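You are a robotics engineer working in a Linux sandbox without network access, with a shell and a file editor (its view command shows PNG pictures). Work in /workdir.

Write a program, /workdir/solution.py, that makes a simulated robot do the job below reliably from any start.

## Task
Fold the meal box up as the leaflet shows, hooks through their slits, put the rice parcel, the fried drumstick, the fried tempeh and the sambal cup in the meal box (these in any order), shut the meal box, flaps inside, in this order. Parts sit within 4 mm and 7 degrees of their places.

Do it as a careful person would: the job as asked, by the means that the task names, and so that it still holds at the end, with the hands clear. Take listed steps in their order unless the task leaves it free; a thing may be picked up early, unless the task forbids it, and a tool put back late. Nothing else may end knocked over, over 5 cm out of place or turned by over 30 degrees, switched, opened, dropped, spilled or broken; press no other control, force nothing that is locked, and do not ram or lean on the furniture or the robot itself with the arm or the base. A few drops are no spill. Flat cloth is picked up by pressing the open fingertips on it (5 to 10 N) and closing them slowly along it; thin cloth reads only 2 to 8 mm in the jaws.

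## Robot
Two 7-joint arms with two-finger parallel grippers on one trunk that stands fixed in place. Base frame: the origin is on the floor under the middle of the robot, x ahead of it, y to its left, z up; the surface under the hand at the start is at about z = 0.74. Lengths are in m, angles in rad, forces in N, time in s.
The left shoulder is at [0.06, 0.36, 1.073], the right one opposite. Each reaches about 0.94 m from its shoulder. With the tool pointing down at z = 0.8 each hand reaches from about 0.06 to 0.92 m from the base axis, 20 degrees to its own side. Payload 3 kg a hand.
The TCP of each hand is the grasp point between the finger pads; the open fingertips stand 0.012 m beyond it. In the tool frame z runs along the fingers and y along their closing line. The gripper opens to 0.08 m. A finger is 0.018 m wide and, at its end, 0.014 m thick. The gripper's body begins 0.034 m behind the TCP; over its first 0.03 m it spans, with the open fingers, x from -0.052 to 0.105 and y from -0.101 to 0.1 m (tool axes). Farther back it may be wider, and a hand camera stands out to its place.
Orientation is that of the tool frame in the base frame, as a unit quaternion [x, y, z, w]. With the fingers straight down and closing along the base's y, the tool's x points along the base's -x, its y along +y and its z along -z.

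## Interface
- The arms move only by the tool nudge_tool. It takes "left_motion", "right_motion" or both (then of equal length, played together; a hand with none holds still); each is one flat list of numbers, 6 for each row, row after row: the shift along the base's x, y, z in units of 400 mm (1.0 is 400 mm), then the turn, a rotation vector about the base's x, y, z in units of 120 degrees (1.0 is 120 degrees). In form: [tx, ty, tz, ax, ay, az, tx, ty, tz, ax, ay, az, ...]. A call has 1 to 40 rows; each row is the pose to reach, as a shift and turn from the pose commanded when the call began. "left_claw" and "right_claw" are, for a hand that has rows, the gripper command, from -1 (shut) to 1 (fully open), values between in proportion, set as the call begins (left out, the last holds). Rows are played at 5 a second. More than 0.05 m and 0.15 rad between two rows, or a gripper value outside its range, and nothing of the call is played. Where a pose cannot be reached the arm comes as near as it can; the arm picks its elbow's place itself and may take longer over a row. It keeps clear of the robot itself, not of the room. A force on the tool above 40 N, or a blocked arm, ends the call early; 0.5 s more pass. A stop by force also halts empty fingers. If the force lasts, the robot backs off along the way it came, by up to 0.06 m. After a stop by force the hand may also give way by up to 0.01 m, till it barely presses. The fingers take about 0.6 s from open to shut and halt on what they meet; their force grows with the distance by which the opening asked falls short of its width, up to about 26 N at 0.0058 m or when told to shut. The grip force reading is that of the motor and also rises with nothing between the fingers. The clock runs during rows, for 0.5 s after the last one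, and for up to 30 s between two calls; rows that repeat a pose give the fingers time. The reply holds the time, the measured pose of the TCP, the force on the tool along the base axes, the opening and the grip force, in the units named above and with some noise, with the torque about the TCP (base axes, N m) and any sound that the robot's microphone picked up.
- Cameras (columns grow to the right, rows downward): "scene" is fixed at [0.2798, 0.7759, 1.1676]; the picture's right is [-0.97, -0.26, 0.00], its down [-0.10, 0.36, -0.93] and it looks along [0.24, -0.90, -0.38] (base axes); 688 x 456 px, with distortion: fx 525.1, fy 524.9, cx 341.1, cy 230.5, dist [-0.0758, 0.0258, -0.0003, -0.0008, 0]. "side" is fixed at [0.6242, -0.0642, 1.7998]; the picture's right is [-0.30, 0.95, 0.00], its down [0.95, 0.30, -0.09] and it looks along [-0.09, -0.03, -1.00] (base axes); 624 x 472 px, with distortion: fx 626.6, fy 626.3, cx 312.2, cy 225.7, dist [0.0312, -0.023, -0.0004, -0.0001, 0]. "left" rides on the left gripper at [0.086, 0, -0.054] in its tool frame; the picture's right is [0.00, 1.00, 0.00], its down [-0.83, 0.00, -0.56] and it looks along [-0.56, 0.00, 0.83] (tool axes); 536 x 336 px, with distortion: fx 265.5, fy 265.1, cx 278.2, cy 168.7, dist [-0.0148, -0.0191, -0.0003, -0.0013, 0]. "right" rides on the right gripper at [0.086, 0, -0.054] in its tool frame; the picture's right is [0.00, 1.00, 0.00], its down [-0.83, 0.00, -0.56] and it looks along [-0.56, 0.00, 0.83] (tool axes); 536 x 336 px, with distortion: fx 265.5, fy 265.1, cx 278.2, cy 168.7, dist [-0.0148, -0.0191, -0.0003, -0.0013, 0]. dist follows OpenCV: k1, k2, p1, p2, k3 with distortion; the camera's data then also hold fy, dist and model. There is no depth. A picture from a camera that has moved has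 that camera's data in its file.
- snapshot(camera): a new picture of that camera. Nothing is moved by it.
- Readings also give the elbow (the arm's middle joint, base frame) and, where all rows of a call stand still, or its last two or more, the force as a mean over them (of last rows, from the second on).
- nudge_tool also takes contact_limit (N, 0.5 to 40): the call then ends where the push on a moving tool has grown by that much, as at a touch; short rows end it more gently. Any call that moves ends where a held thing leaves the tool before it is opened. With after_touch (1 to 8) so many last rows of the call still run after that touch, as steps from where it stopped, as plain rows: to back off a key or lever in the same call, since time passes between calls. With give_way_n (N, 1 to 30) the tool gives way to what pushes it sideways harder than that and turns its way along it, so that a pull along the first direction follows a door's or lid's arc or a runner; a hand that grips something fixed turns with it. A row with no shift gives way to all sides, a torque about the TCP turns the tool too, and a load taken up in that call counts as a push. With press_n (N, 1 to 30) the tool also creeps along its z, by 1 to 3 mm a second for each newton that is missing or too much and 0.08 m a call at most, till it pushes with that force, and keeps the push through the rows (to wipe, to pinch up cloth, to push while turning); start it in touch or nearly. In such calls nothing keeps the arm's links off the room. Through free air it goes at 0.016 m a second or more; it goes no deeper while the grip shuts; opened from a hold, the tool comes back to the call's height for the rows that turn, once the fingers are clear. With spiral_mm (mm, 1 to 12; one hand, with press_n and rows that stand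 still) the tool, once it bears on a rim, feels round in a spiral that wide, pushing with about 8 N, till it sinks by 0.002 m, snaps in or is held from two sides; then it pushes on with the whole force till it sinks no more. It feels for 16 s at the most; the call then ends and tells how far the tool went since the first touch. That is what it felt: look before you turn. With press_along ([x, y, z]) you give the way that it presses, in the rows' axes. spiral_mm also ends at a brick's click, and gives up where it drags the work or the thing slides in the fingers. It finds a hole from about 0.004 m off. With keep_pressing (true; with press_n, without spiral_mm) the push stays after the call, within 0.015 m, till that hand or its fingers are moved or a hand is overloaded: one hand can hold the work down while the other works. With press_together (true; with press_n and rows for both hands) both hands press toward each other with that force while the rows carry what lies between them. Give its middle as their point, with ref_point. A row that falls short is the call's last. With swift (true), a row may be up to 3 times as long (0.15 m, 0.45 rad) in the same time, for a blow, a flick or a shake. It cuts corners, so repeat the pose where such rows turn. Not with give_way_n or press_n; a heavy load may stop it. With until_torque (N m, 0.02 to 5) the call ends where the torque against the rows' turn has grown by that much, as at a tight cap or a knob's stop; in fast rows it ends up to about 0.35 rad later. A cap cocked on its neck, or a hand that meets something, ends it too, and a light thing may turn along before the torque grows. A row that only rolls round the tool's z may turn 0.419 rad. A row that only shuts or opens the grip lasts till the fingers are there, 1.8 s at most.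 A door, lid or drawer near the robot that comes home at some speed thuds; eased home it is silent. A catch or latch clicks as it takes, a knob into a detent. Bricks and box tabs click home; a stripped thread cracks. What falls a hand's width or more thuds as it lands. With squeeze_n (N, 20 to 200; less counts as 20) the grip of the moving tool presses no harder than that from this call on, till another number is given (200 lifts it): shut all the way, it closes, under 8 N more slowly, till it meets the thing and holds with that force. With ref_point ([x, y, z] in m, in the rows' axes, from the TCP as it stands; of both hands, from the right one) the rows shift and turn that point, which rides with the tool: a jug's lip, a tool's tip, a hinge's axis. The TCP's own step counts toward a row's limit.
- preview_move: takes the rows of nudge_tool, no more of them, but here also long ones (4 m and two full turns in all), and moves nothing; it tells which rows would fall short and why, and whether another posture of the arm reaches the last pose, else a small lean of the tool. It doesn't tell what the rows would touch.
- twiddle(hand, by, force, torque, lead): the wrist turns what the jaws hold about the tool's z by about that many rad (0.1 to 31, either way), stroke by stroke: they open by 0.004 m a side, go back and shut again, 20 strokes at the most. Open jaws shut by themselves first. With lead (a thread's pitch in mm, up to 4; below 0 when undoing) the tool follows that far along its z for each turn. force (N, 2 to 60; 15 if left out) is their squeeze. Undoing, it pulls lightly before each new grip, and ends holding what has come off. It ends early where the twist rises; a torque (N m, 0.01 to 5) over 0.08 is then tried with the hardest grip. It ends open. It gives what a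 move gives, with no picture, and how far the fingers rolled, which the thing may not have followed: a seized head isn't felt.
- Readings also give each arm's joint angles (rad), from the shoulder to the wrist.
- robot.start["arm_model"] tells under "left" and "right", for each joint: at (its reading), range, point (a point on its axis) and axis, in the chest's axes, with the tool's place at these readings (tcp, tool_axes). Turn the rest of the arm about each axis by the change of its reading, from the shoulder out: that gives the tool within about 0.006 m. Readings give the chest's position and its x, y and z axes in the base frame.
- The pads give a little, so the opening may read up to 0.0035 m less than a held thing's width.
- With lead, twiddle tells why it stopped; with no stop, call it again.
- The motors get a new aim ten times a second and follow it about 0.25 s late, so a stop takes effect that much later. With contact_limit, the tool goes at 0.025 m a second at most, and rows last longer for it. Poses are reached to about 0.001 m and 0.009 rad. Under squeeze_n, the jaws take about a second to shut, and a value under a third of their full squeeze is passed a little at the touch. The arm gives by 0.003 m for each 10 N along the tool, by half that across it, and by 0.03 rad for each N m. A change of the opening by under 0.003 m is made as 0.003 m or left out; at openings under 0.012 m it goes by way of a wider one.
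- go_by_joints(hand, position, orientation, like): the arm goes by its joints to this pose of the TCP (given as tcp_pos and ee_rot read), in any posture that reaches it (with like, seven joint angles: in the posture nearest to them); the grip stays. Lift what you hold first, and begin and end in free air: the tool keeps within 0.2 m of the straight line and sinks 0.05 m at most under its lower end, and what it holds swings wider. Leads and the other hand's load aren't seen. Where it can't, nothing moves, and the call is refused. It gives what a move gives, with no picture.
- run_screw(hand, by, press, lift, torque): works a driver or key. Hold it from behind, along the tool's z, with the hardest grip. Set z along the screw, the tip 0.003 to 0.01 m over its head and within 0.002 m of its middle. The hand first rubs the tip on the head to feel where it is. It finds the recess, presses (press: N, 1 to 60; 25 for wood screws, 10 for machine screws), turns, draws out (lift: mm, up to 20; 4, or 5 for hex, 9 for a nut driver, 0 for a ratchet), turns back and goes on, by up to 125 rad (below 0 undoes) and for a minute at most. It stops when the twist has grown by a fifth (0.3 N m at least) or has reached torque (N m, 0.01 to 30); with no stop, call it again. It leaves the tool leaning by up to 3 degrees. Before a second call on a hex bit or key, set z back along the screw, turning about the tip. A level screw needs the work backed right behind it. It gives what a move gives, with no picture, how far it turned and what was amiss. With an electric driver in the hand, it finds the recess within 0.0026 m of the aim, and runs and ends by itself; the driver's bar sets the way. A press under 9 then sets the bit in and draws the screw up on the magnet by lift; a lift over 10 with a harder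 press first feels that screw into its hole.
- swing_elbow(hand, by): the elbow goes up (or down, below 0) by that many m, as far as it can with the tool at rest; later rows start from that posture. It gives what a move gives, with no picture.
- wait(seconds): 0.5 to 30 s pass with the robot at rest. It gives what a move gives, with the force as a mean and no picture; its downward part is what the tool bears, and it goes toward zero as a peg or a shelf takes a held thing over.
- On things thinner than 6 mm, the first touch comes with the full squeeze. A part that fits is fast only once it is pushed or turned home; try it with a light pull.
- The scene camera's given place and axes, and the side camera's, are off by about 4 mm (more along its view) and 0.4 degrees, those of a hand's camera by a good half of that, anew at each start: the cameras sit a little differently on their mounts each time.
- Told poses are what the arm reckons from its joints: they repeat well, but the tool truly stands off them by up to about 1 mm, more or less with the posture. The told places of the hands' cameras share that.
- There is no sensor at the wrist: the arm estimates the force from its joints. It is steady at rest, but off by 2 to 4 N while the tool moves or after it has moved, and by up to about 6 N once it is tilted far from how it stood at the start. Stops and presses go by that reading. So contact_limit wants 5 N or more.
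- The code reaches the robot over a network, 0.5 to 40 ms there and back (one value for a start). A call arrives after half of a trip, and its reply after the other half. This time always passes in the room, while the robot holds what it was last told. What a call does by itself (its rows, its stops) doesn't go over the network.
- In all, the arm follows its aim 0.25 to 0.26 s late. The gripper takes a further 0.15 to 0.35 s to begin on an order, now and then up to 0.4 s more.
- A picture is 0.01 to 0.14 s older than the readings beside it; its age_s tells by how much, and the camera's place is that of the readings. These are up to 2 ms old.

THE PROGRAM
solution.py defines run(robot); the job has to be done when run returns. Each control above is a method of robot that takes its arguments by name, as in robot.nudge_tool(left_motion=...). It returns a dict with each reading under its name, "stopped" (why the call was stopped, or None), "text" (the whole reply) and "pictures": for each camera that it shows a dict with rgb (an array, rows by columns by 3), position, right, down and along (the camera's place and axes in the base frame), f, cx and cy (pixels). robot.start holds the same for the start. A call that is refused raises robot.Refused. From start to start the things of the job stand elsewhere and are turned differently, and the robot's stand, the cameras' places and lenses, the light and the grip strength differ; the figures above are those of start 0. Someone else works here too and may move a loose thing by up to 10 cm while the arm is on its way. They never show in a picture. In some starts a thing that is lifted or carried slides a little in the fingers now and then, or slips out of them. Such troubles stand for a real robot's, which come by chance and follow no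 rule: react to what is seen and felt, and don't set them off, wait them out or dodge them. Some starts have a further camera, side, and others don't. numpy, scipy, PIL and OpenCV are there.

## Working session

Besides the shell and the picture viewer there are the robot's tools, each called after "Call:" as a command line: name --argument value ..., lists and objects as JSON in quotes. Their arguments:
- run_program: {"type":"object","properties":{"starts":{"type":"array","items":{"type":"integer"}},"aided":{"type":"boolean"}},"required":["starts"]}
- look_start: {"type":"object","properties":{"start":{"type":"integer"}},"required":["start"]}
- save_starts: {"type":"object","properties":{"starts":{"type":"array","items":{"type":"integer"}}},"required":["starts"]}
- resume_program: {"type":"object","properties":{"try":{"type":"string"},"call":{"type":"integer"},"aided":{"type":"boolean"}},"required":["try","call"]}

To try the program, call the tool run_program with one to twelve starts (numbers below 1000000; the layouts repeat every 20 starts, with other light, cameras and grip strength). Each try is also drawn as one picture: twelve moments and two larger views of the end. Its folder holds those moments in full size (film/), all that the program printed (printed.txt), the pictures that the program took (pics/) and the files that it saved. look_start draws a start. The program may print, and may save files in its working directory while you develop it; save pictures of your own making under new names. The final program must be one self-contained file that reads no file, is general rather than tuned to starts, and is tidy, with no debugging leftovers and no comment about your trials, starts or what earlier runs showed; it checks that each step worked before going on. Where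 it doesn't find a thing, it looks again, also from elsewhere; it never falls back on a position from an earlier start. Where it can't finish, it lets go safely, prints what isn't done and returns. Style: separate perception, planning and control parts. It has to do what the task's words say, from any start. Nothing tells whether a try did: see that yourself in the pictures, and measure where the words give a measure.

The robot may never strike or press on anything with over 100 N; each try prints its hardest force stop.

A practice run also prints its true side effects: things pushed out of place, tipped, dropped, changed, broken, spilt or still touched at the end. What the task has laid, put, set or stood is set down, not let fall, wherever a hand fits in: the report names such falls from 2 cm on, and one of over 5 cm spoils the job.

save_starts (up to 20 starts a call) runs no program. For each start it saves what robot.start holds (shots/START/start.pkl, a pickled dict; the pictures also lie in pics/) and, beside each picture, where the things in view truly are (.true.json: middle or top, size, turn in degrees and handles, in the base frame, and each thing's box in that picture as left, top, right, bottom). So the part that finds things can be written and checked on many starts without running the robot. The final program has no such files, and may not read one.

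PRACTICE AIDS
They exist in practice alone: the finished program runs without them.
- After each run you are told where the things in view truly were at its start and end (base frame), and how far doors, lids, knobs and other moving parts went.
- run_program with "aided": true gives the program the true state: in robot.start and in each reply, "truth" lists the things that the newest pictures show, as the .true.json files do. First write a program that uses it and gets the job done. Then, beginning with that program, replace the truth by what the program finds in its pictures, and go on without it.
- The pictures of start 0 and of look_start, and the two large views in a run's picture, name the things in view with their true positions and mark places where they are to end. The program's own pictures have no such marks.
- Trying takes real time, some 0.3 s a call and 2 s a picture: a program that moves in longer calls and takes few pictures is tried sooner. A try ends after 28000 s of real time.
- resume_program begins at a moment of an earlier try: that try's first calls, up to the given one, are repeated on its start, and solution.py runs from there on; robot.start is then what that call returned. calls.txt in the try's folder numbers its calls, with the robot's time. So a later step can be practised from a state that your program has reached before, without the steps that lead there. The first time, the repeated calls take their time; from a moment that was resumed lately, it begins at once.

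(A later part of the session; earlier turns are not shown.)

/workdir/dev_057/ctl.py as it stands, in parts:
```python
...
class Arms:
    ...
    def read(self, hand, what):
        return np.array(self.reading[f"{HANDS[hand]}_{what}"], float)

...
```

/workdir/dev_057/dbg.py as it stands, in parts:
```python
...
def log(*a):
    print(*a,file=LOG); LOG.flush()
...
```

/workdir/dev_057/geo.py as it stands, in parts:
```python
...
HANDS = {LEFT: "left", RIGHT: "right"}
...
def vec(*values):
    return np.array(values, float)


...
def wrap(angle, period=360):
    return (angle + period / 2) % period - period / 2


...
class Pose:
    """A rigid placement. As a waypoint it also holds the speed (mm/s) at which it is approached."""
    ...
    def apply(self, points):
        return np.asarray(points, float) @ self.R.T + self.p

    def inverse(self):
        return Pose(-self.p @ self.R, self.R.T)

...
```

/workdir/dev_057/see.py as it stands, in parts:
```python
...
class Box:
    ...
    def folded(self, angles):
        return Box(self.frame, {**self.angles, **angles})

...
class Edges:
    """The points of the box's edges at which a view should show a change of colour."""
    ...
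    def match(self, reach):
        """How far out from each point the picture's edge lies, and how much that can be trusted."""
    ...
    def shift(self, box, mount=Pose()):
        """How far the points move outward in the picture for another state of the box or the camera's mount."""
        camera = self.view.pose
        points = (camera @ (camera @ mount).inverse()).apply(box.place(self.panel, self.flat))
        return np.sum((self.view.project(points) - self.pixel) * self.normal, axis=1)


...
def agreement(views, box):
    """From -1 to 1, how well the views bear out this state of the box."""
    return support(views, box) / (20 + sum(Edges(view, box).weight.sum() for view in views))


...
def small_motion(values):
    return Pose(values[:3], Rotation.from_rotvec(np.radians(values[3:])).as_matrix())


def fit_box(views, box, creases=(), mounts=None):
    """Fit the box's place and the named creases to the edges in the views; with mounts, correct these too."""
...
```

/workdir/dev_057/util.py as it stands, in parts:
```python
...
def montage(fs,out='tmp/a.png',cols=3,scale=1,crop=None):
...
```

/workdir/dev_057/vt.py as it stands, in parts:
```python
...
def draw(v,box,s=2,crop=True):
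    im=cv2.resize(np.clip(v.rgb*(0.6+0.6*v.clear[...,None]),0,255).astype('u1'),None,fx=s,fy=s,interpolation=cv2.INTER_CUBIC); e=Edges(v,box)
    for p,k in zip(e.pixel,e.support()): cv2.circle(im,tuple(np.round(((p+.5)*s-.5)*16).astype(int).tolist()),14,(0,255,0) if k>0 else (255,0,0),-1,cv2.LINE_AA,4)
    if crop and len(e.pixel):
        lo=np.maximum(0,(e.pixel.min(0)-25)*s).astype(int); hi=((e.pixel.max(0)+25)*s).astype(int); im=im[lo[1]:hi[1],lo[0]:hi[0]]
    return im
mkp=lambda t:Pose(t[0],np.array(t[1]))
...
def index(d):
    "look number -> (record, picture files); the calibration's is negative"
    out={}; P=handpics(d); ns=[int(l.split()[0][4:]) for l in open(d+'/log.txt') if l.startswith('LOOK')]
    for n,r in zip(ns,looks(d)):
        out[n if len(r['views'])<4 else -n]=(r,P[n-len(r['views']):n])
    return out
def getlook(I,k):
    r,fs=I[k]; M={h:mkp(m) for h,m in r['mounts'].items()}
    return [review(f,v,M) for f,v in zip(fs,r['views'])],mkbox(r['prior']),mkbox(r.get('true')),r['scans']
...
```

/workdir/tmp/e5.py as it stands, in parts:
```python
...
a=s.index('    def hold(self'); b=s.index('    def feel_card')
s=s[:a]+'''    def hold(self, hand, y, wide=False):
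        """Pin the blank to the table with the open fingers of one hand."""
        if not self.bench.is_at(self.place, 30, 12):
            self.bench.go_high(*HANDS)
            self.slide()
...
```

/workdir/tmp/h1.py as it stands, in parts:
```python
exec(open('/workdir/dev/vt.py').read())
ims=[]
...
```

View /workdir/tmp/a.png

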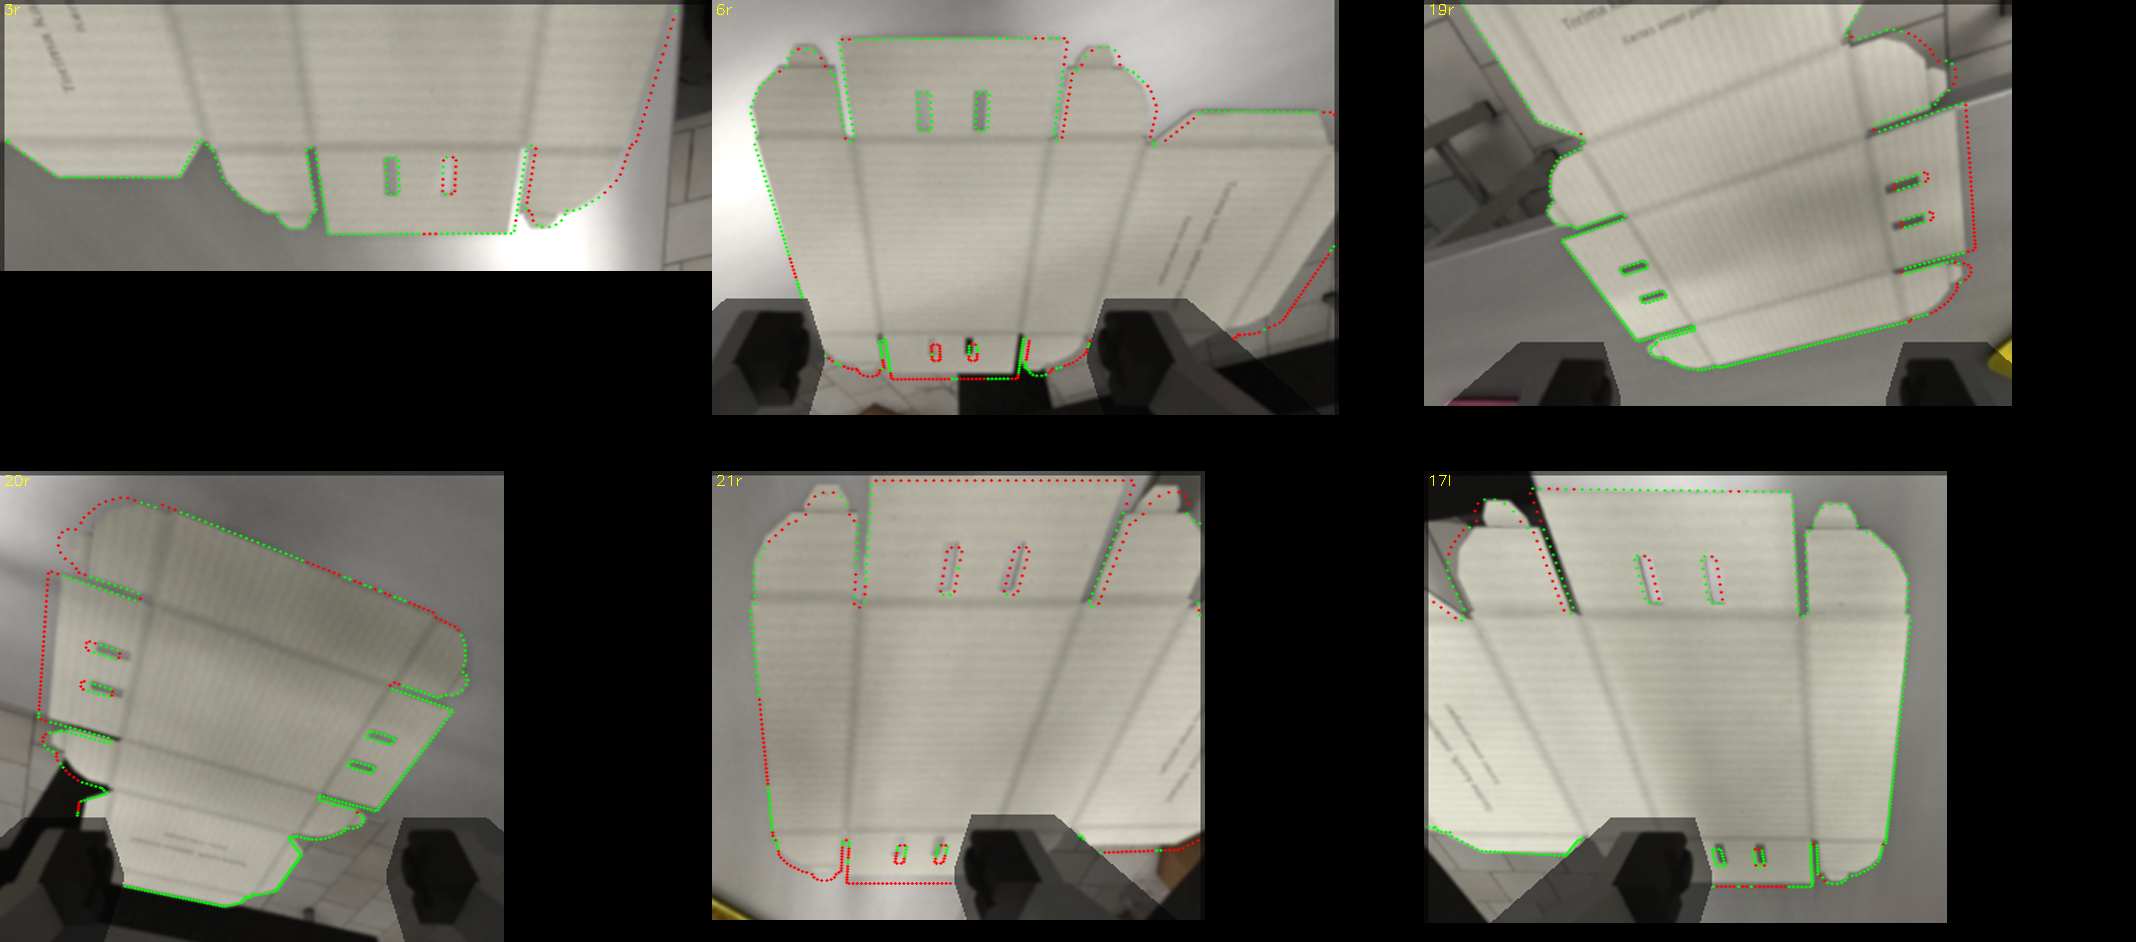

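```bash
cd /workdir; grep -n "" runs/059_start145/log.txt | head -130 | cut -c1-170
```

```text
1:== 0 find the blank and the table's edge 1.1
2:LOOK2 7.0 lr [610.5  55.4] -21.1 a0.88 err[-2.7 -2.8] -0.1 
3:edge [(318, 0.71), (358, 0.62), (398, 0.53), (436, 1.0), (438, 1.0)]
4:goal 438 [553.   0. 740.]
5:== 1 slide the blank to the table's edge 7.0
6:LOOK3 17.0 r [611.2  56.9] -21.4 a0.83 err[-2.6 -1.1] -0.3 
7:LOOK5 49.0 lr [555.3  12.1] 72.4 a0.73 err[-3.9  2.6] 0.5 LID=-6/-0
8:== 1 slide the blank to the table's edge 49.0
9:LOOK6 52.7 r [560.3  16.3] 72.1 a0.58 err[ 1.6 -0.8] -0.3 
10:LOOK8 66.8 lr [549.9  -3.7] 88.0 a0.74 err[-2.8  4. ] -0.2 
11:== 2 calibrate the cameras 66.8
12:LOOK9 70.7 l [550.4  -4.1] 88.0 a0.66 err[-3.2  3.5] -0.2 LID=5/-0
13:LOOK10 77.7 l [560.   -5.9] 87.9 a0.44 err[-4.7 -6.1] -0.3 LID=7/-0
14:LOOK11 82.6 l [554.8   1.4] 88.1 a0.46 err[ 2.4 -0.8] -0.2 
15:LOOK12 86.6 l [557.4   4.5] 87.8 a0.89 err[ 5.6 -3.3] -0.4 
16:LOOK13 99.8 r [550.8  -4.6] 87.9 a0.66 err[-3.7  3.1] -0.3 LID=-4/-0
17:LOOK14 106.9 r [550.5  -0.6] 88.1 a0.52 err[0.3 3.5] -0.2 
18:LOOK15 112.5 r
19:SETBACK the box is not to be seen
20:LOOK17 127.3 lr [549.9  -3.6] 88.2 a0.76 err[-2.8  4. ] -0.1 
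21:== 2 calibrate the cameras RETRY 127.3
22:LOOK18 131.0 l [550.4  -4. ] 88.0 a0.65 err[-3.2  3.5] -0.2 LID=5/-0
23:LOOK19 138.2 l [559.8  -5.9] 87.9 a0.47 err[-4.7 -6. ] -0.3 LID=7/-0
24:LOOK20 143.1 l [554.6   1.2] 88.1 a0.46 err[ 2.3 -0.6] -0.1 
25:LOOK21 146.3 l [557.8   4.4] 87.8 a0.88 err[ 5.5 -3.6] -0.4 
26:LOOK22 159.1 r [551.   -4.9] 87.9 a0.68 err[-4.   2.9] -0.3 LID=-4/-0
27:LOOK23 166.1 r [550.5  -0.6] 88.1 a0.55 err[0.3 3.5] -0.1 
28:LOOK24 170.6 r [553.6   0.7] 88.5 a0.37 err[1.7 0.4] 0.2 
29:LOOK25 173.7 r [554.6   1. ] 88.1 a0.81 err[ 2.  -0.5] -0.1 
30:LOOK25 173.7 llllrrrr [552.9  -0.8] 87.6 a0.72 err[0.1 1.1] -0.6 
31:== 3 fold up the left wall 181.9
32:LOOK26 192.0 l [553.1   1. ] 87.5 a0.86 err[2. 1.] -0.7 
33:caught up 0.5 aim 0.5 du -2.9 198.8 l[1.1 0.6 0. ] F[ 4.  1. -0.] | [-2. -1.  1.] 0 t0 
34:prised 201.7 l[ 3.  -0.6  2. ] F[9. 1. 5.] | [-2. -2.  1.] 0 t0 RW=40.2
35:top 206.7 l[0.4 0.7 0.5] F[ 0. -1.  1.] | [-2. -2.  1.] 0 t0 RW=14.9
36:LOOK27 212.9 l [553.7   1.3] 87.4 a0.86 err[2.2 1.4] -0.9 RW=15/15
37:== 3 fold up the left wall RETRY 212.9
38:top 218.5 l[0.  0.1 0.2] F[ 1. -1.  0.] | [-2. -1.  1.] 1 t0 RW=167.2
39:LOOK28 223.9 l [554.2   1.6] 87.4 a0.82 err[2.6 0.9] -0.8 RW=88/91
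40:== 4 fold up the right wall 223.9
41:LOOK29 234.9 r [554.1   0.3] 87.7 a0.70 err[1.2 1. ] -0.5 
42:caught up 0.2 aim 0.2 du 0.1 241.4 r[-4.1 -0.2  0.2] F[-8. -3.  0.] | [-1. -1.  1.] 0 t0 RW=90.9
43:prised 244.3 r[-2.4 -0.6  1.9] F[-6. -2.  3.] | [-1. -1.  1.] 0 t0 LW=42.7
44:top 249.6 r[0.2 0.6 0.2] F[-0. -2.  0.] | [-1. -1.  1.] 0 t0 LW=167.8
45:LOOK30 255.1 r [554.8  -0.3] 87.8 a0.70 err[0.7 0.3] -0.5 LW=89/92
46:== 5 fold the front right hook 255.1
47:LOOK31 262.9 r [554.9  -0.5] 87.7 a0.69 err[0.5 0.1] -0.5 
48:caught up 0.1 aim 0.1 du -0.6 269.0 r[-3.4  0.1  0.5] F[-7. -2.  1.] | [-0. -1.  1.] 0 t0 LW=91.9
49:caught up 0.1 aim -0.4 du -0.9 271.3 r[-3.1 -0.3  0.6] F[-6. -1.  2.] | [-0. -1.  1.] 0 t0 
50:hook 275.2 r[0.3 0.7 0.4] F[ 0. -0.  0.] | [-0. -1.  1.] 0 t0 
51:LOOK32 280.3 r [555.9  -0.6] 87.8 a0.70 err[0.4 0.2] -0.4 FLH=-0/0
52:== 5 fold the front right hook RETRY 280.3
53:caught up 0.2 aim 0.2 du -0.5 286.7 r[-3.5 -0.6  0.1] F[-5. -2. -1.] | [-0. -1.  1.] 0 t0 
54:hook 290.4 r[0.5 0.3 1. ] F[ 1. -1.  2.] | [-0. -1.  1.] 0 t0 FLH=172
55:LOOK33 296.6 r [556.5  -0.8] 87.8 a0.71 err[0.2 0.5] -0.5 FLH=88/95
56:== 6 fold the back right hook 296.6
57:caught up 0.2 aim 0.2 du 0.1 302.7 r[-4.1  0.6  0.1] F[-11.   1.   3.] | [-0. -1.  1.] 0 t0 
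58:hook 306.4 r[-0.6 -0.1  0.9] F[ 1. -1.  3.] | [-0. -1.  1.] 0 t0 BLH=172
59:LOOK34 312.4 r [557.1  -0.3] 87.6 a0.71 err[ 0.7 -0. ] -0.6 BLH=89/95
60:== 7 crease the right wing 312.4
61:LOOK35 318.6 r [556.1  -0.1] 87.7 a0.75 err[ 0.9 -0.1] -0.6 
62:met 24.2 322.2 r[-3.7  1.  -1.1] F[-9.  1.  1.] | [0. 0. 1.] 0 t0 BLH=94.2 LWG=-3.5
63:top 326.5 r[ 0.4 -0.1  0.3] F[-2. -0.  0.] | [ 0. -1.  1.] 0 t0 LID=-1.9 LWG=78.2 RWG=1.2
64:LOOK36 330.4 r [556.   0.] 87.5 a0.76 err[-0.  1.] -0.3 LWG=38/37
65:== 8 bend the back right tab 330.4
66:caught up 0.2 aim 0.2 du 0.7 334.8 r[-4.7  0.1  0.1] F[-10.  -3.   2.] | [ 0. -1.  1.] 1 t0 BLH=117.8 LID=0.2 LWG=36.8
67:prised 336.9 r[-1.9 -0.1  2.8] F[-5.  1.  6.] | [ 0. -1.  1.] 1 t0 BLH=95.7 BLT=57.1
68:loose 338.0 r[0.2 0.5 0.2] F[ 3. -1.  0.] | [ 0. -1.  1.] 1 t0 BLH=94.3 BLT=24.8
69:tab 341.3 r[ 0.1  0.8 -0.4] F[-1. -1.  0.] | [ 0. -1.  1.] 1 t0 BLT=126.9
70:LOOK37 346.6 r [556.   0.] 87.4 a0.74 err[-0.  1.] -0.4 BLT=62/63
71:== 9 fold the front left hook 346.6
72:LOOK38 360.0 l [555.8   3.1] 87.4 a0.80 err[3.  1.3] -0.4 
73:caught up 0.5 aim 0.5 du -2.4 366.7 l[1.6 0.6 0.3] F[ 4. -1.  1.] | [-3. -1.  1.] 1 t0 BLT=62.7 FLH=93.8
74:hook 370.7 l[-0.5  0.9  0.9] F[-0.  1.  3.] | [-3. -2.  1.] 1 t0 FRH=172
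75:LOOK39 377.6 l [556.8   3.2] 87.2 a0.80 err[3.2 1.4] -0.6 FRH=90/95
76:== 10 fold the back left hook 377.6
77:caught up 0.4 aim 0.4 du -3.7 383.7 l[ 0.3 -0.5  0.2] F[2. 1. 1.] | [-2. -1.  1.] 1 t0 
78:caught up 0.4 aim 0.2 du -3.6 386.0 l[ 0.4 -0.   0. ] F[ 3.  0. -0.] | [-2. -1.  1.] 1 t0 
79:caught up 0.4 aim 0.0 du -3.7 388.4 l[ 0.3 -0.5  0.4] F[ 3. -1.  3.] | [-2. -1.  1.] 1 t0 
80:caught up 0.4 aim -0.2 du -3.7 390.7 l[ 0.3 -0.2  0.7] F[ 3. -1.  0.] | [-2. -1.  1.] 1 t0 
81:hook 395.4 l[0.6 0.5 0.3] F[ 0. -1.  1.] | [-2. -1.  1.] 1 t0 
82:LOOK40 401.4 l [556.9   3.7] 87.2 a0.81 err[2.6 1.2] -0.6 BRH=11/0
83:== 10 fold the back left hook RETRY 401.4
84:caught up 0.4 aim 0.4 du -3.8 407.5 l[ 0.2  0.3 -0.1] F[ 2.  0. -0.] | [-3. -1.  1.] 1 t0 
85:caught up 0.4 aim 0.2 du -3.9 409.8 l[0.1 0.3 0.4] F[ 1. -1.  0.] | [-3. -1.  1.] 1 t0 
86:caught up 0.4 aim 0.0 du -3.5 412.1 l[0.5 0.6 0.2] F[ 1. -0.  1.] | [-3. -1.  1.] 1 t0 
87:   !! stopped in row 9 (left hand): the force on the tool passed its limit at 40 N (the readings are from after the stop); the commanded pose is now the mea
88:SETBACK a move was stopped in row 9 (left hand): the force on the tool passed its limit at 40 N (the readings are from after the stop); the commanded pose is now the m
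89:LOOK42 431.1 lr [553.6   0.1] 86.9 a0.52 err[-1.1  4.3] -0.8 BRH=0/-0
90:LOOK44 442.5 lr [557.1   2.7] 87.2 a0.69 err[1.7 0.9] -0.5 BRH=-1/-0
91:== 10 fold the back left hook RETRY 442.5
92:LOOK45 451.1 l [557.2   4.3] 87.3 a0.80 err[2.3 0.9] -0.5 
93:caught up 0.2 aim 0.2 du -3.4 458.0 l[0.6 0.3 0. ] F[2. 1. 0.] | [-2. -1.  1.] 1 t0 
94:caught up 0.2 aim 0.0 du -3.4 460.3 l[ 0.6 -0.1 -0. ] F[3. 0. 3.] | [-2. -1.  1.] 1 t0 
95:caught up 0.2 aim -0.2 du -3.4 462.6 l[0.6 0.1 0.4] F[ 2. -1.  1.] | [-2. -2.  1.] 1 t0 
96:caught up 0.2 aim -0.4 du -3.5 464.9 l[ 0.5 -0.2  0.3] F[ 4. -0.  2.] | [-2. -2.  1.] 1 t0 
97:hook 469.0 l[-0.1 -0.   0.1] F[ 1. -1.  1.] | [-2. -2.  1.] 1 t0 
98:LOOK46 475.1 l [557.7   4.7] 87.3 a0.80 err[2.7 1.4] -0.5 BRH=11/0
99:== 10 fold the back left hook RETRY 475.1
100:caught up 0.5 aim 0.5 du -3.7 481.2 l[ 0.3 -0.1 -0.2] F[ 2. -1.  1.] | [-3. -1.  1.] 1 t0 
101:caught up 0.5 aim 0.3 du -3.7 483.5 l[ 0.3 -0.1  0.1] F[1. 0. 0.] | [-3. -1.  1.] 1 t0 
102:caught up 0.5 aim 0.1 du -3.5 485.8 l[ 0.5  0.4 -0. ] F[ 2. -1.  2.] | [-3. -1.  1.] 1 t0 
103:caught up 0.5 aim -0.1 du -3.3 488.2 l[0.7 0.2 0.2] F[3. 1. 2.] | [-3. -1.  1.] 1 t0 
104:hook 492.1 l[-0.1  0.6 -0.1] F[-1. -1.  0.] | [-3. -1.  1.] 1 t0 
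105:LOOK47 498.3 l [557.8   5. ] 87.3 a0.82 err[3.  1.3] -0.5 BRH=2/0
106:end 503.8 | [-3. -0.  1.] 1 t0 FRH=94.4
107:end+30 509.4 | [-3. -0.  1.] 1 t0 
108:END 509.4 LID=-0.2 TF=-0 RW=90.7 RWG=1.1 BW=0 BRT=0 BRH=0.4 FRT=-0 FRH=94.4 LW=91.7 LWG=36.7 FW=0.2 BLT=62.5 BLH=94.2 FLT=0.2 FLH=93.7
```

```bash
cd /workdir && cat > tmp/c1.py <<'E'
exec(open('/workdir/dev/vt.py').read())
def desc(M): return ' '.join(f"{HANDS[h][0]} {m.p} {np.degrees(Rotation.from_matrix(m.R).as_rotvec()).round(2).tolist()}" for h,m in M.items())
for d in sorted(glob.glob('/workdir/runs/05[79]_*')):
    I=index(d); ks=[k for k in I if k<0]
    if not ks: print(d[-12:],'none'); continue
    r=I[ks[-1]][0]; M={h:mkp(m) for h,m in r['mounts'].items()}
    l=[l for l in open(d+'/log.txt') if l.startswith(f'LOOK{-ks[-1]} ')][-1]
    print(d[-12:],desc(M),l[l.index(' a'):].strip())
E
python3 tmp/c1.py; grep -n "def calibration_poses" -A16 dev/plan.py; grep -n "def survey_pose" -B3 -A8 dev/plan.py
```

```text
057_start120 l [ 2.  -1.5 -1. ] [-0.28, -0.27, -0.58] r [ 1.1  0.6 -4.1] [0.06, 0.3, -0.36] a0.78 err[ 0.2 -0.5] 0.4
057_start121 l [-0.9 -1.3  0.2] [-0.32, -0.04, 0.19] r [ 0.3 -2.5  2.3] [-0.28, 0.56, 0.21] a0.81 err[ 0.1 -0.6] -0.0
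057_start123 l [ 2.4 -1.9 -1.2] [-0.26, -0.04, -0.25] r [-1.9  1.2 -0.4] [-0.2, 0.09, -0.04] a0.82 err[-0.6  0.1] -0.4
057_start124 l [ 1.3 -1.8  1.4] [-0.23, 0.02, -0.61] r [-0.8 -0.5 -2.4] [-0.23, 0.15, -0.52] a0.79 err[-0.5  0.8] 0.6
057_start127 l [ 1.2 -1.5 -4.1] [-0.21, -0.05, 0.24] r [ 1.  -2.6  0.1] [-0.3, 0.18, 0.06] a0.81 err[1.  0.1] -0.2
057_start128 l [ 1.7 -0.6 -1.4] [-0.03, -0.53, 0.13] r [ 1.4 -4.7 -7.8] [-0.23, 0.04, 0.33] a0.81 err[-0.  -0.2] -0.4
057_start129 l [ 0.9  0.8 -2.5] [-0.14, -0.09, -0.01] r [-2.9 -1.9 -1. ] [-0.31, 0.35, 0.13] a0.86 err[-0.3  0.2] -0.1
057_start130 l [ 0.2 -1.8  0.7] [-0.27, 0.02, -0.09] r [-0.6 -0.1 -4.7] [-0.32, 0.32, -0.03] a0.78 err[-0.3  0.6] 0.1
057_start131 l [-0.3  0.6 -4.9] [-0.28, 0.19, -0.43] r [-0.9 -1.1 -3.2] [0.16, 0.12, -0.27] a0.83 err[ 0.1 -0.4] 0.5
057_start133 l [-0.2 -1.4 -2.4] [-0.31, 0.13, 0.21] r [ 0.7  0.6 -2.6] [-0.18, 0.07, 0.12] a0.77 err[0.3 0.8] -0.5
057_start135 l [ 2.5 -1.1 -4.4] [-0.21, -0.18, -0.16] r [-1.8 -1.1  2.8] [0.08, 0.39, 0.06] a0.77 err[0.5 0.1] -0.2
057_start139 l [ 5.2  0.8 -6.9] [-0.38, -0.22, -0.01] r [-3.  -1.6  1.6] [-0.43, 0.57, -0.14] a0.84 err[ 0.4 -0.3] -0.2
059_start141 l [-0.6  0.5 -5. ] [-0.24, 0.01, -0.22] r [-1.7  1.4  2.2] [-0.06, 0.26, -0.11] a0.80 err[-0.4  0.7] 0.2
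059_start142 l [-1.5  0.2 -0.3] [-0.15, -0.05, 0.0] r [ 2.6 -1.8 -0.6] [-0.23, -0.05, -0.22] a0.76 err[1.3 1. ] -0.0
059_start143 l [-0.7 -0.5  0.8] [-0.24, -0.07, -0.13] r [-1.4  1.7 -2. ] [-0.34, 0.48, -0.12] a0.83 err[0.  0.2] -0.3
059_start145 l [-0.9  0.9  7.6] [-0.16, -0.23, 0.4] r [ 1.6 -2.1 -3.9] [-0.49, 0.1, 0.51] a0.72 err[0.1 1.1] -0.6
059_start146 l [ 2.8 -0.5  1. ] [0.02, -0.02, -0.16] r [-0.1 -0.1 -1. ] [-0.03, 0.11, 0.01] a0.80 err[-0.1 -0.3] 0.3
059_start148 l [-0.2 -0.1 -1.6] [-0.37, -0.06, -0.2] r [ 2.8 -0.7 -2.2] [-0.34, -0.09, -0.05] a0.78 err[0.5 1.1] 0.1
059_start152 l [ 2.1 -1.3 -7.5] [-0.3, 0.1, -0.14] r [ 3. -3.  1.] [-0.42, -0.15, 0.56] a0.84 err[-0.8  0.8] -0.4
059_start154 l [ 2.5  1.1 -2.9] [0.02, 0.07, -0.04] r [-0.5 -0.1 -1.1] [-0.23, -0.13, -0.11] a0.83 err[-0.7 -0.8] 0.2
059_start155 none
059_start156 l [ 1.8  1.6 -3.6] [-0.23, -0.16, -0.05] r [-2.3 -1.8  0.2] [-0.2, 0.18, -0.18] a0.83 err[-0.7  0. ] 0.0
059_start157 l [ 0.5 -0.4 -7.3] [-0.23, -0.09, -0.34] r [ 1.5 -0.3 -5.3] [-0.23, 0.31, -0.01] a0.74 err[-0.8  0.4] 0.1
059_start158 l [1.7 0.1 0.4] [0.11, -0.18, 0.11] r [ 2.5 -2.4 -2.7] [-0.21, 0.01, 0.2] a0.82 err[-0.6  0.1] -0.1
85:def calibration_poses(hand):
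86-    """Places from which one camera sees the blank from three sides, from near and from far."""
87-    return [Pose((x * hand, y, z), hand_axes(outward(hand) + swing * hand, pitch)) for x, y, z, swing, pitch in
88-            ((-20, 75, 200, 110, 0), (-20, -75, 200, -110, 0), (70, -80, 150, 0, 0), (170, 110, 200, 0, 10))]
89-
90-
91-def survey_pose(hand, vantage):
92-    """In the base frame: high over the table, looking across it."""
93-    x, y = vantage
94-    return Pose((x, y * hand, TABLE + 420), hand_axes(180))
95-
96-
97-def roomiest(table, outline, yaw, near):
98-    """The place close to near at which an outline, turned by yaw, keeps clear of the other things."""
99-    xs, ys = np.meshgrid(table.edge + np.arange(70, 131, 5), np.arange(-250, 251, 5))
100-    places = np.column_stack([xs.ravel(), ys.ravel()])
101-    crowding = np.maximum(20 - table.room_at(places[:, None] + outline @ turn("z", yaw)[:2, :2].T), 0)
88-            ((-20, 75, 200, 110, 0), (-20, -75, 200, -110, 0), (70, -80, 150, 0, 0), (170, 110, 200, 0, 10))]
89-
90-
91:def survey_pose(hand, vantage):
92-    """In the base frame: high over the table, looking across it."""
93-    x, y = vantage
94-    return Pose((x, y * hand, TABLE + 420), hand_axes(180))
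95-
96-
97-def roomiest(table, outline, yaw, near):
98-    """The place close to near at which an outline, turned by yaw, keeps clear of the other things."""
99-    xs, ys = np.meshgrid(table.edge + np.arange(70, 131, 5), np.arange(-250, 251, 5))
```

```bash
cd /workdir && cat > tmp/c2.py <<'E'
exec(open('/workdir/dev/vt.py').read())
def desc(M): return ' '.join(f"{HANDS[h][0]} {m.p} {np.degrees(Rotation.from_matrix(m.R).as_rotvec()).round(2).tolist()}" for h,m in M.items())
d=glob.glob('/workdir/runs/'+sys.argv[1]+'*')[0]
I=index(d); k=[k for k in I if k<0][-1]; V,B,T,S=getlook(I,k); M=V[0].mounts
print('prior',B.angles['lid'])
for h in M: M[h]=Pose()
if len(sys.argv)>2: B=B.folded({'lid':0})
for it in range(6):
    B=fit_box(V,B,mounts=M)
    print(desc(M),T.frame.inverse().apply(B.frame.p)[:2],round(wrap(B.frame.yaw-T.frame.yaw),2),[round(float(agreement([v],B)),2) for v in V])
E
python3 tmp/c2.py 059_start145; python3 tmp/c2.py 059_start157;python3 tmp/c2.py 059_start142
```

```text
prior -1.56973067571277
l [-1.1  1.1  7.5] [-0.11, -0.2, 0.33] r [ 1.5 -1.7 -3.8] [-0.42, 0.11, 0.46] [0.2 1.2] -0.57 [0.83, 0.18, 0.71, 0.91, 0.89, 0.78, 0.48, 0.76]
l [-0.9  1.   7.6] [-0.14, -0.23, 0.39] r [ 1.6 -2.  -3.9] [-0.49, 0.1, 0.51] [0.1 1.1] -0.64 [0.84, 0.2, 0.7, 0.91, 0.89, 0.78, 0.47, 0.76]
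l [-0.9  0.9  7.6] [-0.15, -0.23, 0.41] r [ 1.6 -2.1 -3.9] [-0.5, 0.09, 0.52] [0.1 1.1] -0.65 [0.84, 0.2, 0.7, 0.91, 0.89, 0.78, 0.46, 0.75]
l [-0.9  0.9  7.5] [-0.15, -0.24, 0.41] r [ 1.6 -2.1 -3.9] [-0.5, 0.09, 0.53] [0.1 1.1] -0.65 [0.84, 0.2, 0.69, 0.91, 0.89, 0.78, 0.46, 0.75]
l [-0.9  0.9  7.5] [-0.15, -0.24, 0.41] r [ 1.6 -2.1 -3.9] [-0.5, 0.09, 0.53] [0.1 1.1] -0.66 [0.84, 0.2, 0.69, 0.91, 0.89, 0.78, 0.46, 0.75]
l [-0.9  0.9  7.5] [-0.15, -0.24, 0.41] r [ 1.6 -2.1 -3.9] [-0.5, 0.09, 0.53] [0.1 1.1] -0.66 [0.84, 0.2, 0.69, 0.91, 0.89, 0.78, 0.46, 0.75]
prior -2.971798224312578
l [ 0.5 -0.3 -7.2] [-0.21, -0.09, -0.3] r [ 1.6 -0.3 -5.3] [-0.22, 0.28, 0.01] [-0.8  0.4] 0.04 [0.87, 0.57, 0.69, 0.74, 0.89, 0.68, 0.52, 0.66]
l [ 0.5 -0.4 -7.3] [-0.24, -0.09, -0.33] r [ 1.5 -0.4 -5.3] [-0.23, 0.3, -0.01] [-0.8  0.4] 0.07 [0.87, 0.57, 0.69, 0.74, 0.89, 0.68, 0.52, 0.66]
l [ 0.5 -0.5 -7.3] [-0.25, -0.09, -0.34] r [ 1.5 -0.4 -5.3] [-0.23, 0.3, -0.01] [-0.8  0.4] 0.07 [0.87, 0.57, 0.69, 0.74, 0.89, 0.68, 0.52, 0.66]
l [ 0.5 -0.5 -7.3] [-0.25, -0.09, -0.34] r [ 1.5 -0.3 -5.3] [-0.23, 0.31, -0.01] [-0.8  0.4] 0.07 [0.87, 0.57, 0.69, 0.74, 0.89, 0.68, 0.52, 0.66]
l [ 0.5 -0.5 -7.3] [-0.25, -0.09, -0.34] r [ 1.5 -0.3 -5.3] [-0.23, 0.31, -0.01] [-0.8  0.4] 0.07 [0.87, 0.57, 0.69, 0.74, 0.89, 0.68, 0.52, 0.66]
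l [ 0.5 -0.5 -7.3] [-0.25, -0.09, -0.34] r [ 1.5 -0.3 -5.3] [-0.23, 0.31, -0.01] [-0.8  0.4] 0.07 [0.87, 0.57, 0.69, 0.74, 0.89, 0.68, 0.52, 0.66]
prior 0.17113113620557863
l [-1.5 -0.1 -0.5] [-0.16, -0.08, 0.02] r [ 2.5 -1.6 -0.6] [-0.19, -0.04, -0.21] [1.4 1.1] -0.04 [0.52, 0.32, 0.84, 0.91, 0.89, 0.78, 0.56, 0.85]
l [-1.5 -0.1 -0.5] [-0.17, -0.07, 0.01] r [ 2.6 -1.7 -0.6] [-0.21, -0.05, -0.22] [1.3 1.1] -0.03 [0.54, 0.33, 0.84, 0.91, 0.89, 0.78, 0.56, 0.85]
l [-1.5 -0.1 -0.5] [-0.18, -0.07, 0.01] r [ 2.6 -1.7 -0.6] [-0.21, -0.05, -0.22] [1.3 1.1] -0.03 [0.54, 0.33, 0.84, 0.91, 0.89, 0.78, 0.56, 0.85]
l [-1.5 -0.1 -0.4] [-0.18, -0.07, 0.01] r [ 2.6 -1.7 -0.6] [-0.22, -0.05, -0.22] [1.3 1.1] -0.03 [0.54, 0.34, 0.84, 0.91, 0.89, 0.78, 0.56, 0.85]
l [-1.5 -0.1 -0.4] [-0.18, -0.06, 0.01] r [ 2.6 -1.7 -0.6] [-0.22, -0.05, -0.22] [1.3 1.1] -0.03 [0.54, 0.34, 0.84, 0.91, 0.89, 0.78, 0.56, 0.85]
l [-1.5 -0.1 -0.4] [-0.17, -0.06, 0.01] r [ 2.6 -1.7 -0.6] [-0.22, -0.05, -0.22] [1.3 1.1] -0.03 [0.55, 0.34, 0.84, 0.91, 0.89, 0.78, 0.56, 0.85]
```

```bash
cd /workdir && cat > tmp/c3.py <<'E'
exec(open('/workdir/dev/vt.py').read())
d=glob.glob('/workdir/runs/'+sys.argv[1]+'*')[0]
I=index(d); k=[k for k in I if k<0][-1]; V,B,T,S=getlook(I,k); M=V[0].mounts
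montage([draw(v,B,1.2,False) for v in V],'/workdir/tmp/a.png',cols=3)
E
python3 tmp/c3.py 059_start145
```

```text
(no output)
```

View /workdir/tmp/a.png

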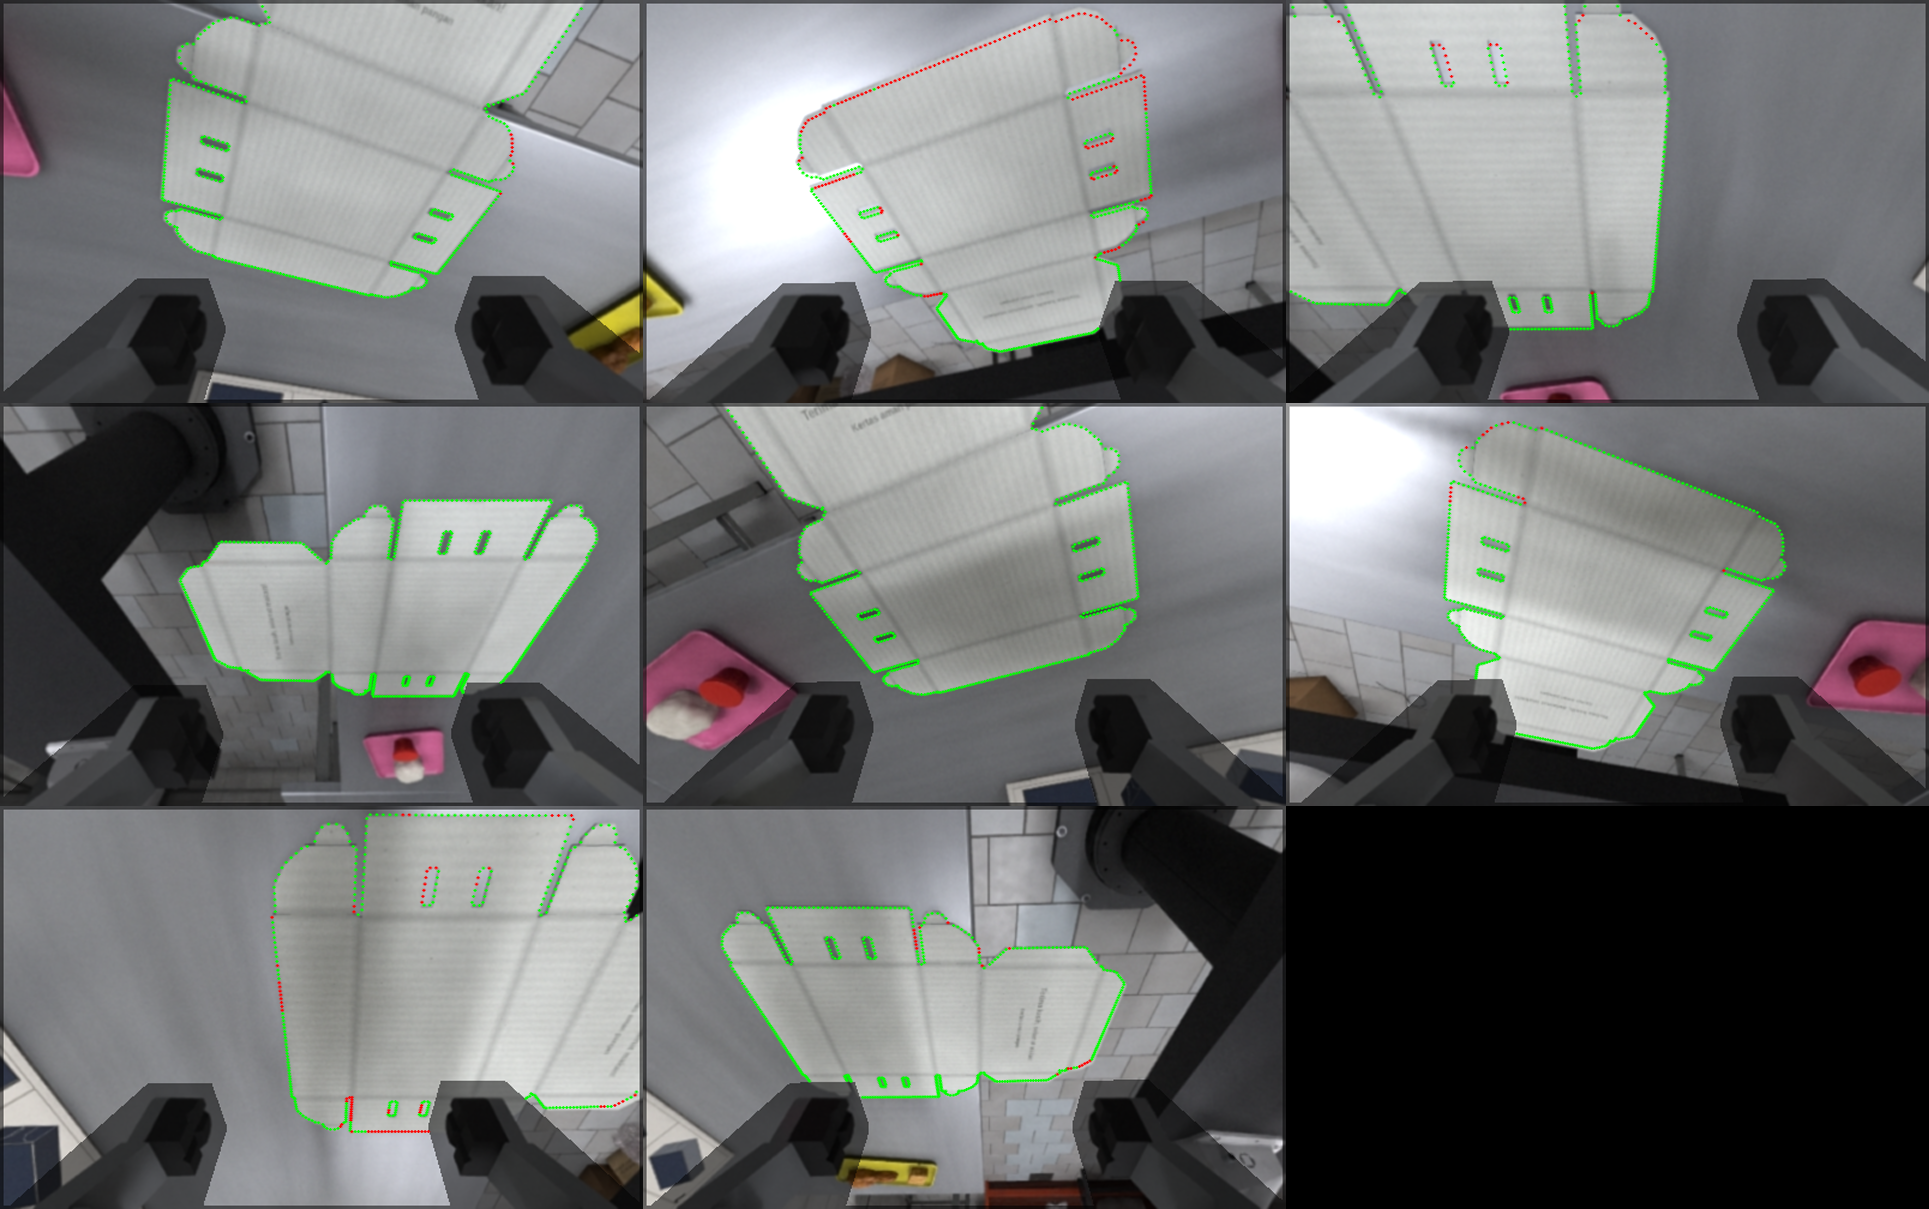

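```bash
cd /workdir && cat dev/ctl.py && cat > tmp/c4.py <<'E'
exec(open('/workdir/dev/vt.py').read())
def fitcam(v,box):
    M=v.mounts; doubt=vec(20,20,20,5,5,5)
    for reach in (9,7,5,3,2,1.5,1.5):
        e=Edges(v,box); off,tr=e.match(reach)
        S=np.column_stack([e.shift(box,small_motion(s)) for s in 0.01*np.eye(6)])/0.01
        step=np.zeros(6)
        for _ in range(8):
            w=S.T*tr/(1+((off-S@step)/(0.4*reach))**2); step=np.linalg.solve(w@S+np.diag(doubt**-2),w@off)
        M[v.hand]=M[v.hand]@small_motion(step)
    return M[v.hand]
for a in sys.argv[1:]:
    d=glob.glob('/workdir/runs/'+a+'*')[0]
    I=index(d); k=[k for k in I if k<0][-1]; V,B,T,S=getlook(I,k); M=V[0].mounts; M0=dict(M); print(a)
    for v in V:
        M.update(M0); m=fitcam(v,T)
        print(HANDS[v.hand][0],m.p,np.degrees(Rotation.from_matrix(m.R).as_rotvec()).round(2).tolist(),round(agreement([v],T),2))
E
python3 tmp/c4.py 059_start145 059_start142 059_start157 059_start143
```

```text
# ======================================================================================
# Control
# ======================================================================================

class Setback(Exception):
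    """A move was cut short, or a check showed that a step has not worked."""


class Arms:
    """Plays waypoints, given in a movable work frame, on both arms."""

    def __init__(self, robot):
        self.robot = robot
        self.frame = Pose((0, 0, TABLE))
        self.reading = robot.wait(seconds=0.5)
        self.commanded = {hand: self.measured(hand) for hand in HANDS}
        self.clicks = 0
        self.still = True

    def read(self, hand, what):
        return np.array(self.reading[f"{HANDS[hand]}_{what}"], float)

    def measured(self, hand):
        return Pose(1000 * self.read(hand, "tcp_pos"), Rotation.from_quat(self.read(hand, "ee_rot")).as_matrix())

    def pose(self, hand):
        return self.frame.inverse() @ self.measured(hand)

    def aim(self, hand):
        return (self.frame.inverse() @ self.commanded[hand]).at(FAST)

    def gap(self, hand):
        return 1000 * float(self.read(hand, "finger_gap"))

    def wait(self, seconds):
        self.reading = self.robot.wait(seconds=float(np.clip(seconds, 0.5, 30)))
        self.still = True

    def go(self, hand, *way, gap=None, **options):
        self.move({hand: way}, {} if gap is None else {hand: gap}, **options)

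    def pinch(self, hand):
        """Shut the fingers on a piece of card."""
        self.go(hand, gap=0)
        st(self, f'pinched {self.gap(hand):.2f}', hand)  #DEV
        if not 0.3 < self.gap(hand) < 6:
            raise Setback("the fingers have missed the card")

    def move(self, ways, gaps=None, carrying=False, **options):
        """Move the hands together along their waypoints, with their openings set at the outset."""
        paths = {hand: interpolate(hand, self.commanded[hand], [self.frame @ pose for pose in way])
                 for hand, way in ways.items()}
        count = max(map(len, paths.values()))
        paths = {hand: path + path[-1:] * (count - len(path)) for hand, path in paths.items()}
        standing, done = dict(self.commanded), 0
        while done < count:
            stop = self.play({hand: path[done:done + 40] for hand, path in paths.items()}, gaps or {}, options)
            if not stop:
                done += 40
            elif "left the tool" not in stop and "contact_limit" in options:
                return
            elif "left the tool" in stop and not carrying:
                # Two open fingers on the card count as holding it, so that letting go of it stops the move.
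                done += int(re.search(r"row (\d+)", stop)[1]) - 1
                paths = {hand: paths.get(hand, [standing[hand]] * count) for hand in HANDS}
            else:
                raise Setback(f"a move was {stop}")

    def play(self, paths, gaps, options):
        """One call of the robot; returns why it was stopped, if it was."""
        call = dict(options)
        for hand, path in paths.items():
            origin, rows = self.commanded[hand], []
            for pose in path:
                rows += list((pose.p - origin.p) / 400)
                rows += list(Rotation.from_matrix(pose.R @ origin.R.T).as_rotvec() / np.radians(120))
            call[f"{HANDS[hand]}_motion"] = [float(value) for value in rows]
            if hand in gaps:
                call[f"{HANDS[hand]}_claw"] = float(np.clip(gaps[hand] / 40 - 1, -1, 1))
        try:
            self.reading = self.robot.nudge_tool(**call)
        except self.robot.Refused as refusal:
            raise Setback(f"a move was refused: {refusal}")
        self.still = False
        self.clicks += self.reading["text"].count("click")
        trace_text(self)  #DEV
        if self.reading["stopped"]:
            self.commanded = {hand: self.measured(hand) for hand in HANDS}
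            return self.reading["stopped"]
        self.commanded.update({hand: path[-1] for hand, path in paths.items()})
        short = [hand for hand in paths if f"{HANDS[hand]} hand out of reach" in self.reading["text"]]
        if short:
            log('SHORT', [(h, self.aim(h).p, self.pose(h).p, self.reading[HANDS[h] + '_joint angles']) for h in short])  #DEV
            self.commanded.update({hand: self.measured(hand) for hand in short})
            raise Setback("an arm fell short of its pose")

    def go_by_joints(self, hand, pose, like):
        """In free air: to a pose in the base frame, in the posture nearest to these joint angles."""
        try:
            self.reading = self.robot.go_by_joints(
                hand=HANDS[hand], position=(pose.p / 1000).tolist(),
                orientation=Rotation.from_matrix(pose.R).as_quat().tolist(), like=like.tolist())
        except self.robot.Refused as refusal:
            raise Setback(f"a move was refused: {refusal}")
        self.still = False
        trace_text(self)  #DEV
        self.commanded[hand] = pose
        if self.reading["stopped"] or np.linalg.norm(self.measured(hand).p - pose.p) > 3:
            self.commanded = {each: self.measured(each) for each in HANDS}
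            raise Setback("an arm fell short of its pose")

    def settle(self, hand, spread):
        """In free air: swing the elbow out or in, till the third joint leads the first by spread."""
        for _ in range(3):
            joints = self.read(hand, "joint angles")
            lack = spread - (joints[2] - joints[0])
            if abs(lack) < 0.3:
                break
            self.go_by_joints(hand, self.commanded[hand], joints + 0.6 * lack * vec(-1, 0, 1, 0, 0, 0, 0))
059_start145
l [-1.3  2.2  7.3] [-0.13, 0.08, -0.09] 0.86
l [-1.4  4.4  7.7] [0.07, 0.17, -0.14] 0.7
l [-1.   2.9  8.1] [-0.16, 0.03, -0.12] 0.81
l [-3.   1.8  8.3] [-0.27, 0.22, -0.14] 0.91
r [ 2.3  0.3 -3.6] [-0.29, 0.07, -0.11] 0.89
r [ 3.3 -0.9 -5.8] [-0.12, 0.01, 0.03] 0.79
r [-0.1 -0.1 -3.8] [-0.1, -0.0, -0.0] 0.53
r [ 2.4 -2.4 -3.6] [-0.31, -0.11, -0.13] 0.84
059_start142
l [-0.6  2.3 -0.7] [0.03, 0.07, 0.11] 0.89
l [-1.3  5.  -0.4] [0.42, 0.14, 0.02] 0.75
l [-1.2  3.7  0.1] [0.19, 0.14, 0.14] 0.84
l [-2.8  1.3  0.8] [-0.05, 0.24, 0.17] 0.91
r [ 2.  -0.2 -0.3] [-0.22, -0.12, -0.31] 0.89
r [ 4.  -1.1 -1.5] [0.03, -0.02, -0.16] 0.79
r [ 1.9 -2.1 -0.9] [-0.04, -0.23, -0.29] 0.56
r [ 3.3 -3.6 -1.2] [-0.29, -0.26, -0.4] 0.86
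059_start157
l [-0.2  2.  -7.1] [-0.04, 0.14, -0.14] 0.87
l [-3.9  3.  -7.9] [0.39, 0.31, -0.29] 0.68
l [-0.   0.3 -8.2] [0.07, 0.2, -0.12] 0.8
l [-1.7 -0.5 -7.3] [-0.05, 0.32, -0.1] 0.91
r [ 1.3  0.4 -5.9] [-0.13, 0.36, 0.02] 0.89
r [ 1.9  1.6 -6. ] [0.12, 0.21, 0.02] 0.79
r [ 1.9  1.1 -5.1] [-0.04, 0.14, -0.0] 0.58
r [ 3.8 -1.6 -5.5] [-0.35, -0.01, -0.13] 0.86
059_start143
l [-2.4 -2.  -1.5] [-0.18, 0.15, -0.12] 0.89
l [-0.4  0.2 -0.4] [-0.07, 0.33, -0.24] 0.76
l [-1.9 -0.1 -0.1] [-0.26, 0.23, -0.12] 0.88
l [-3.7 -1.   1.3] [-0.36, 0.33, -0.07] 0.93
r [-0.5  3.  -2.9] [-0.18, 0.5, -0.4] 0.9
r [-0.9  2.9 -3.1] [-0.02, 0.38, -0.46] 0.8
r [-1.7  3.  -1.9] [-0.15, 0.36, -0.44] 0.63
r [ 0.2  0.7 -2.1] [-0.44, 0.29, -0.37] 0.88
```

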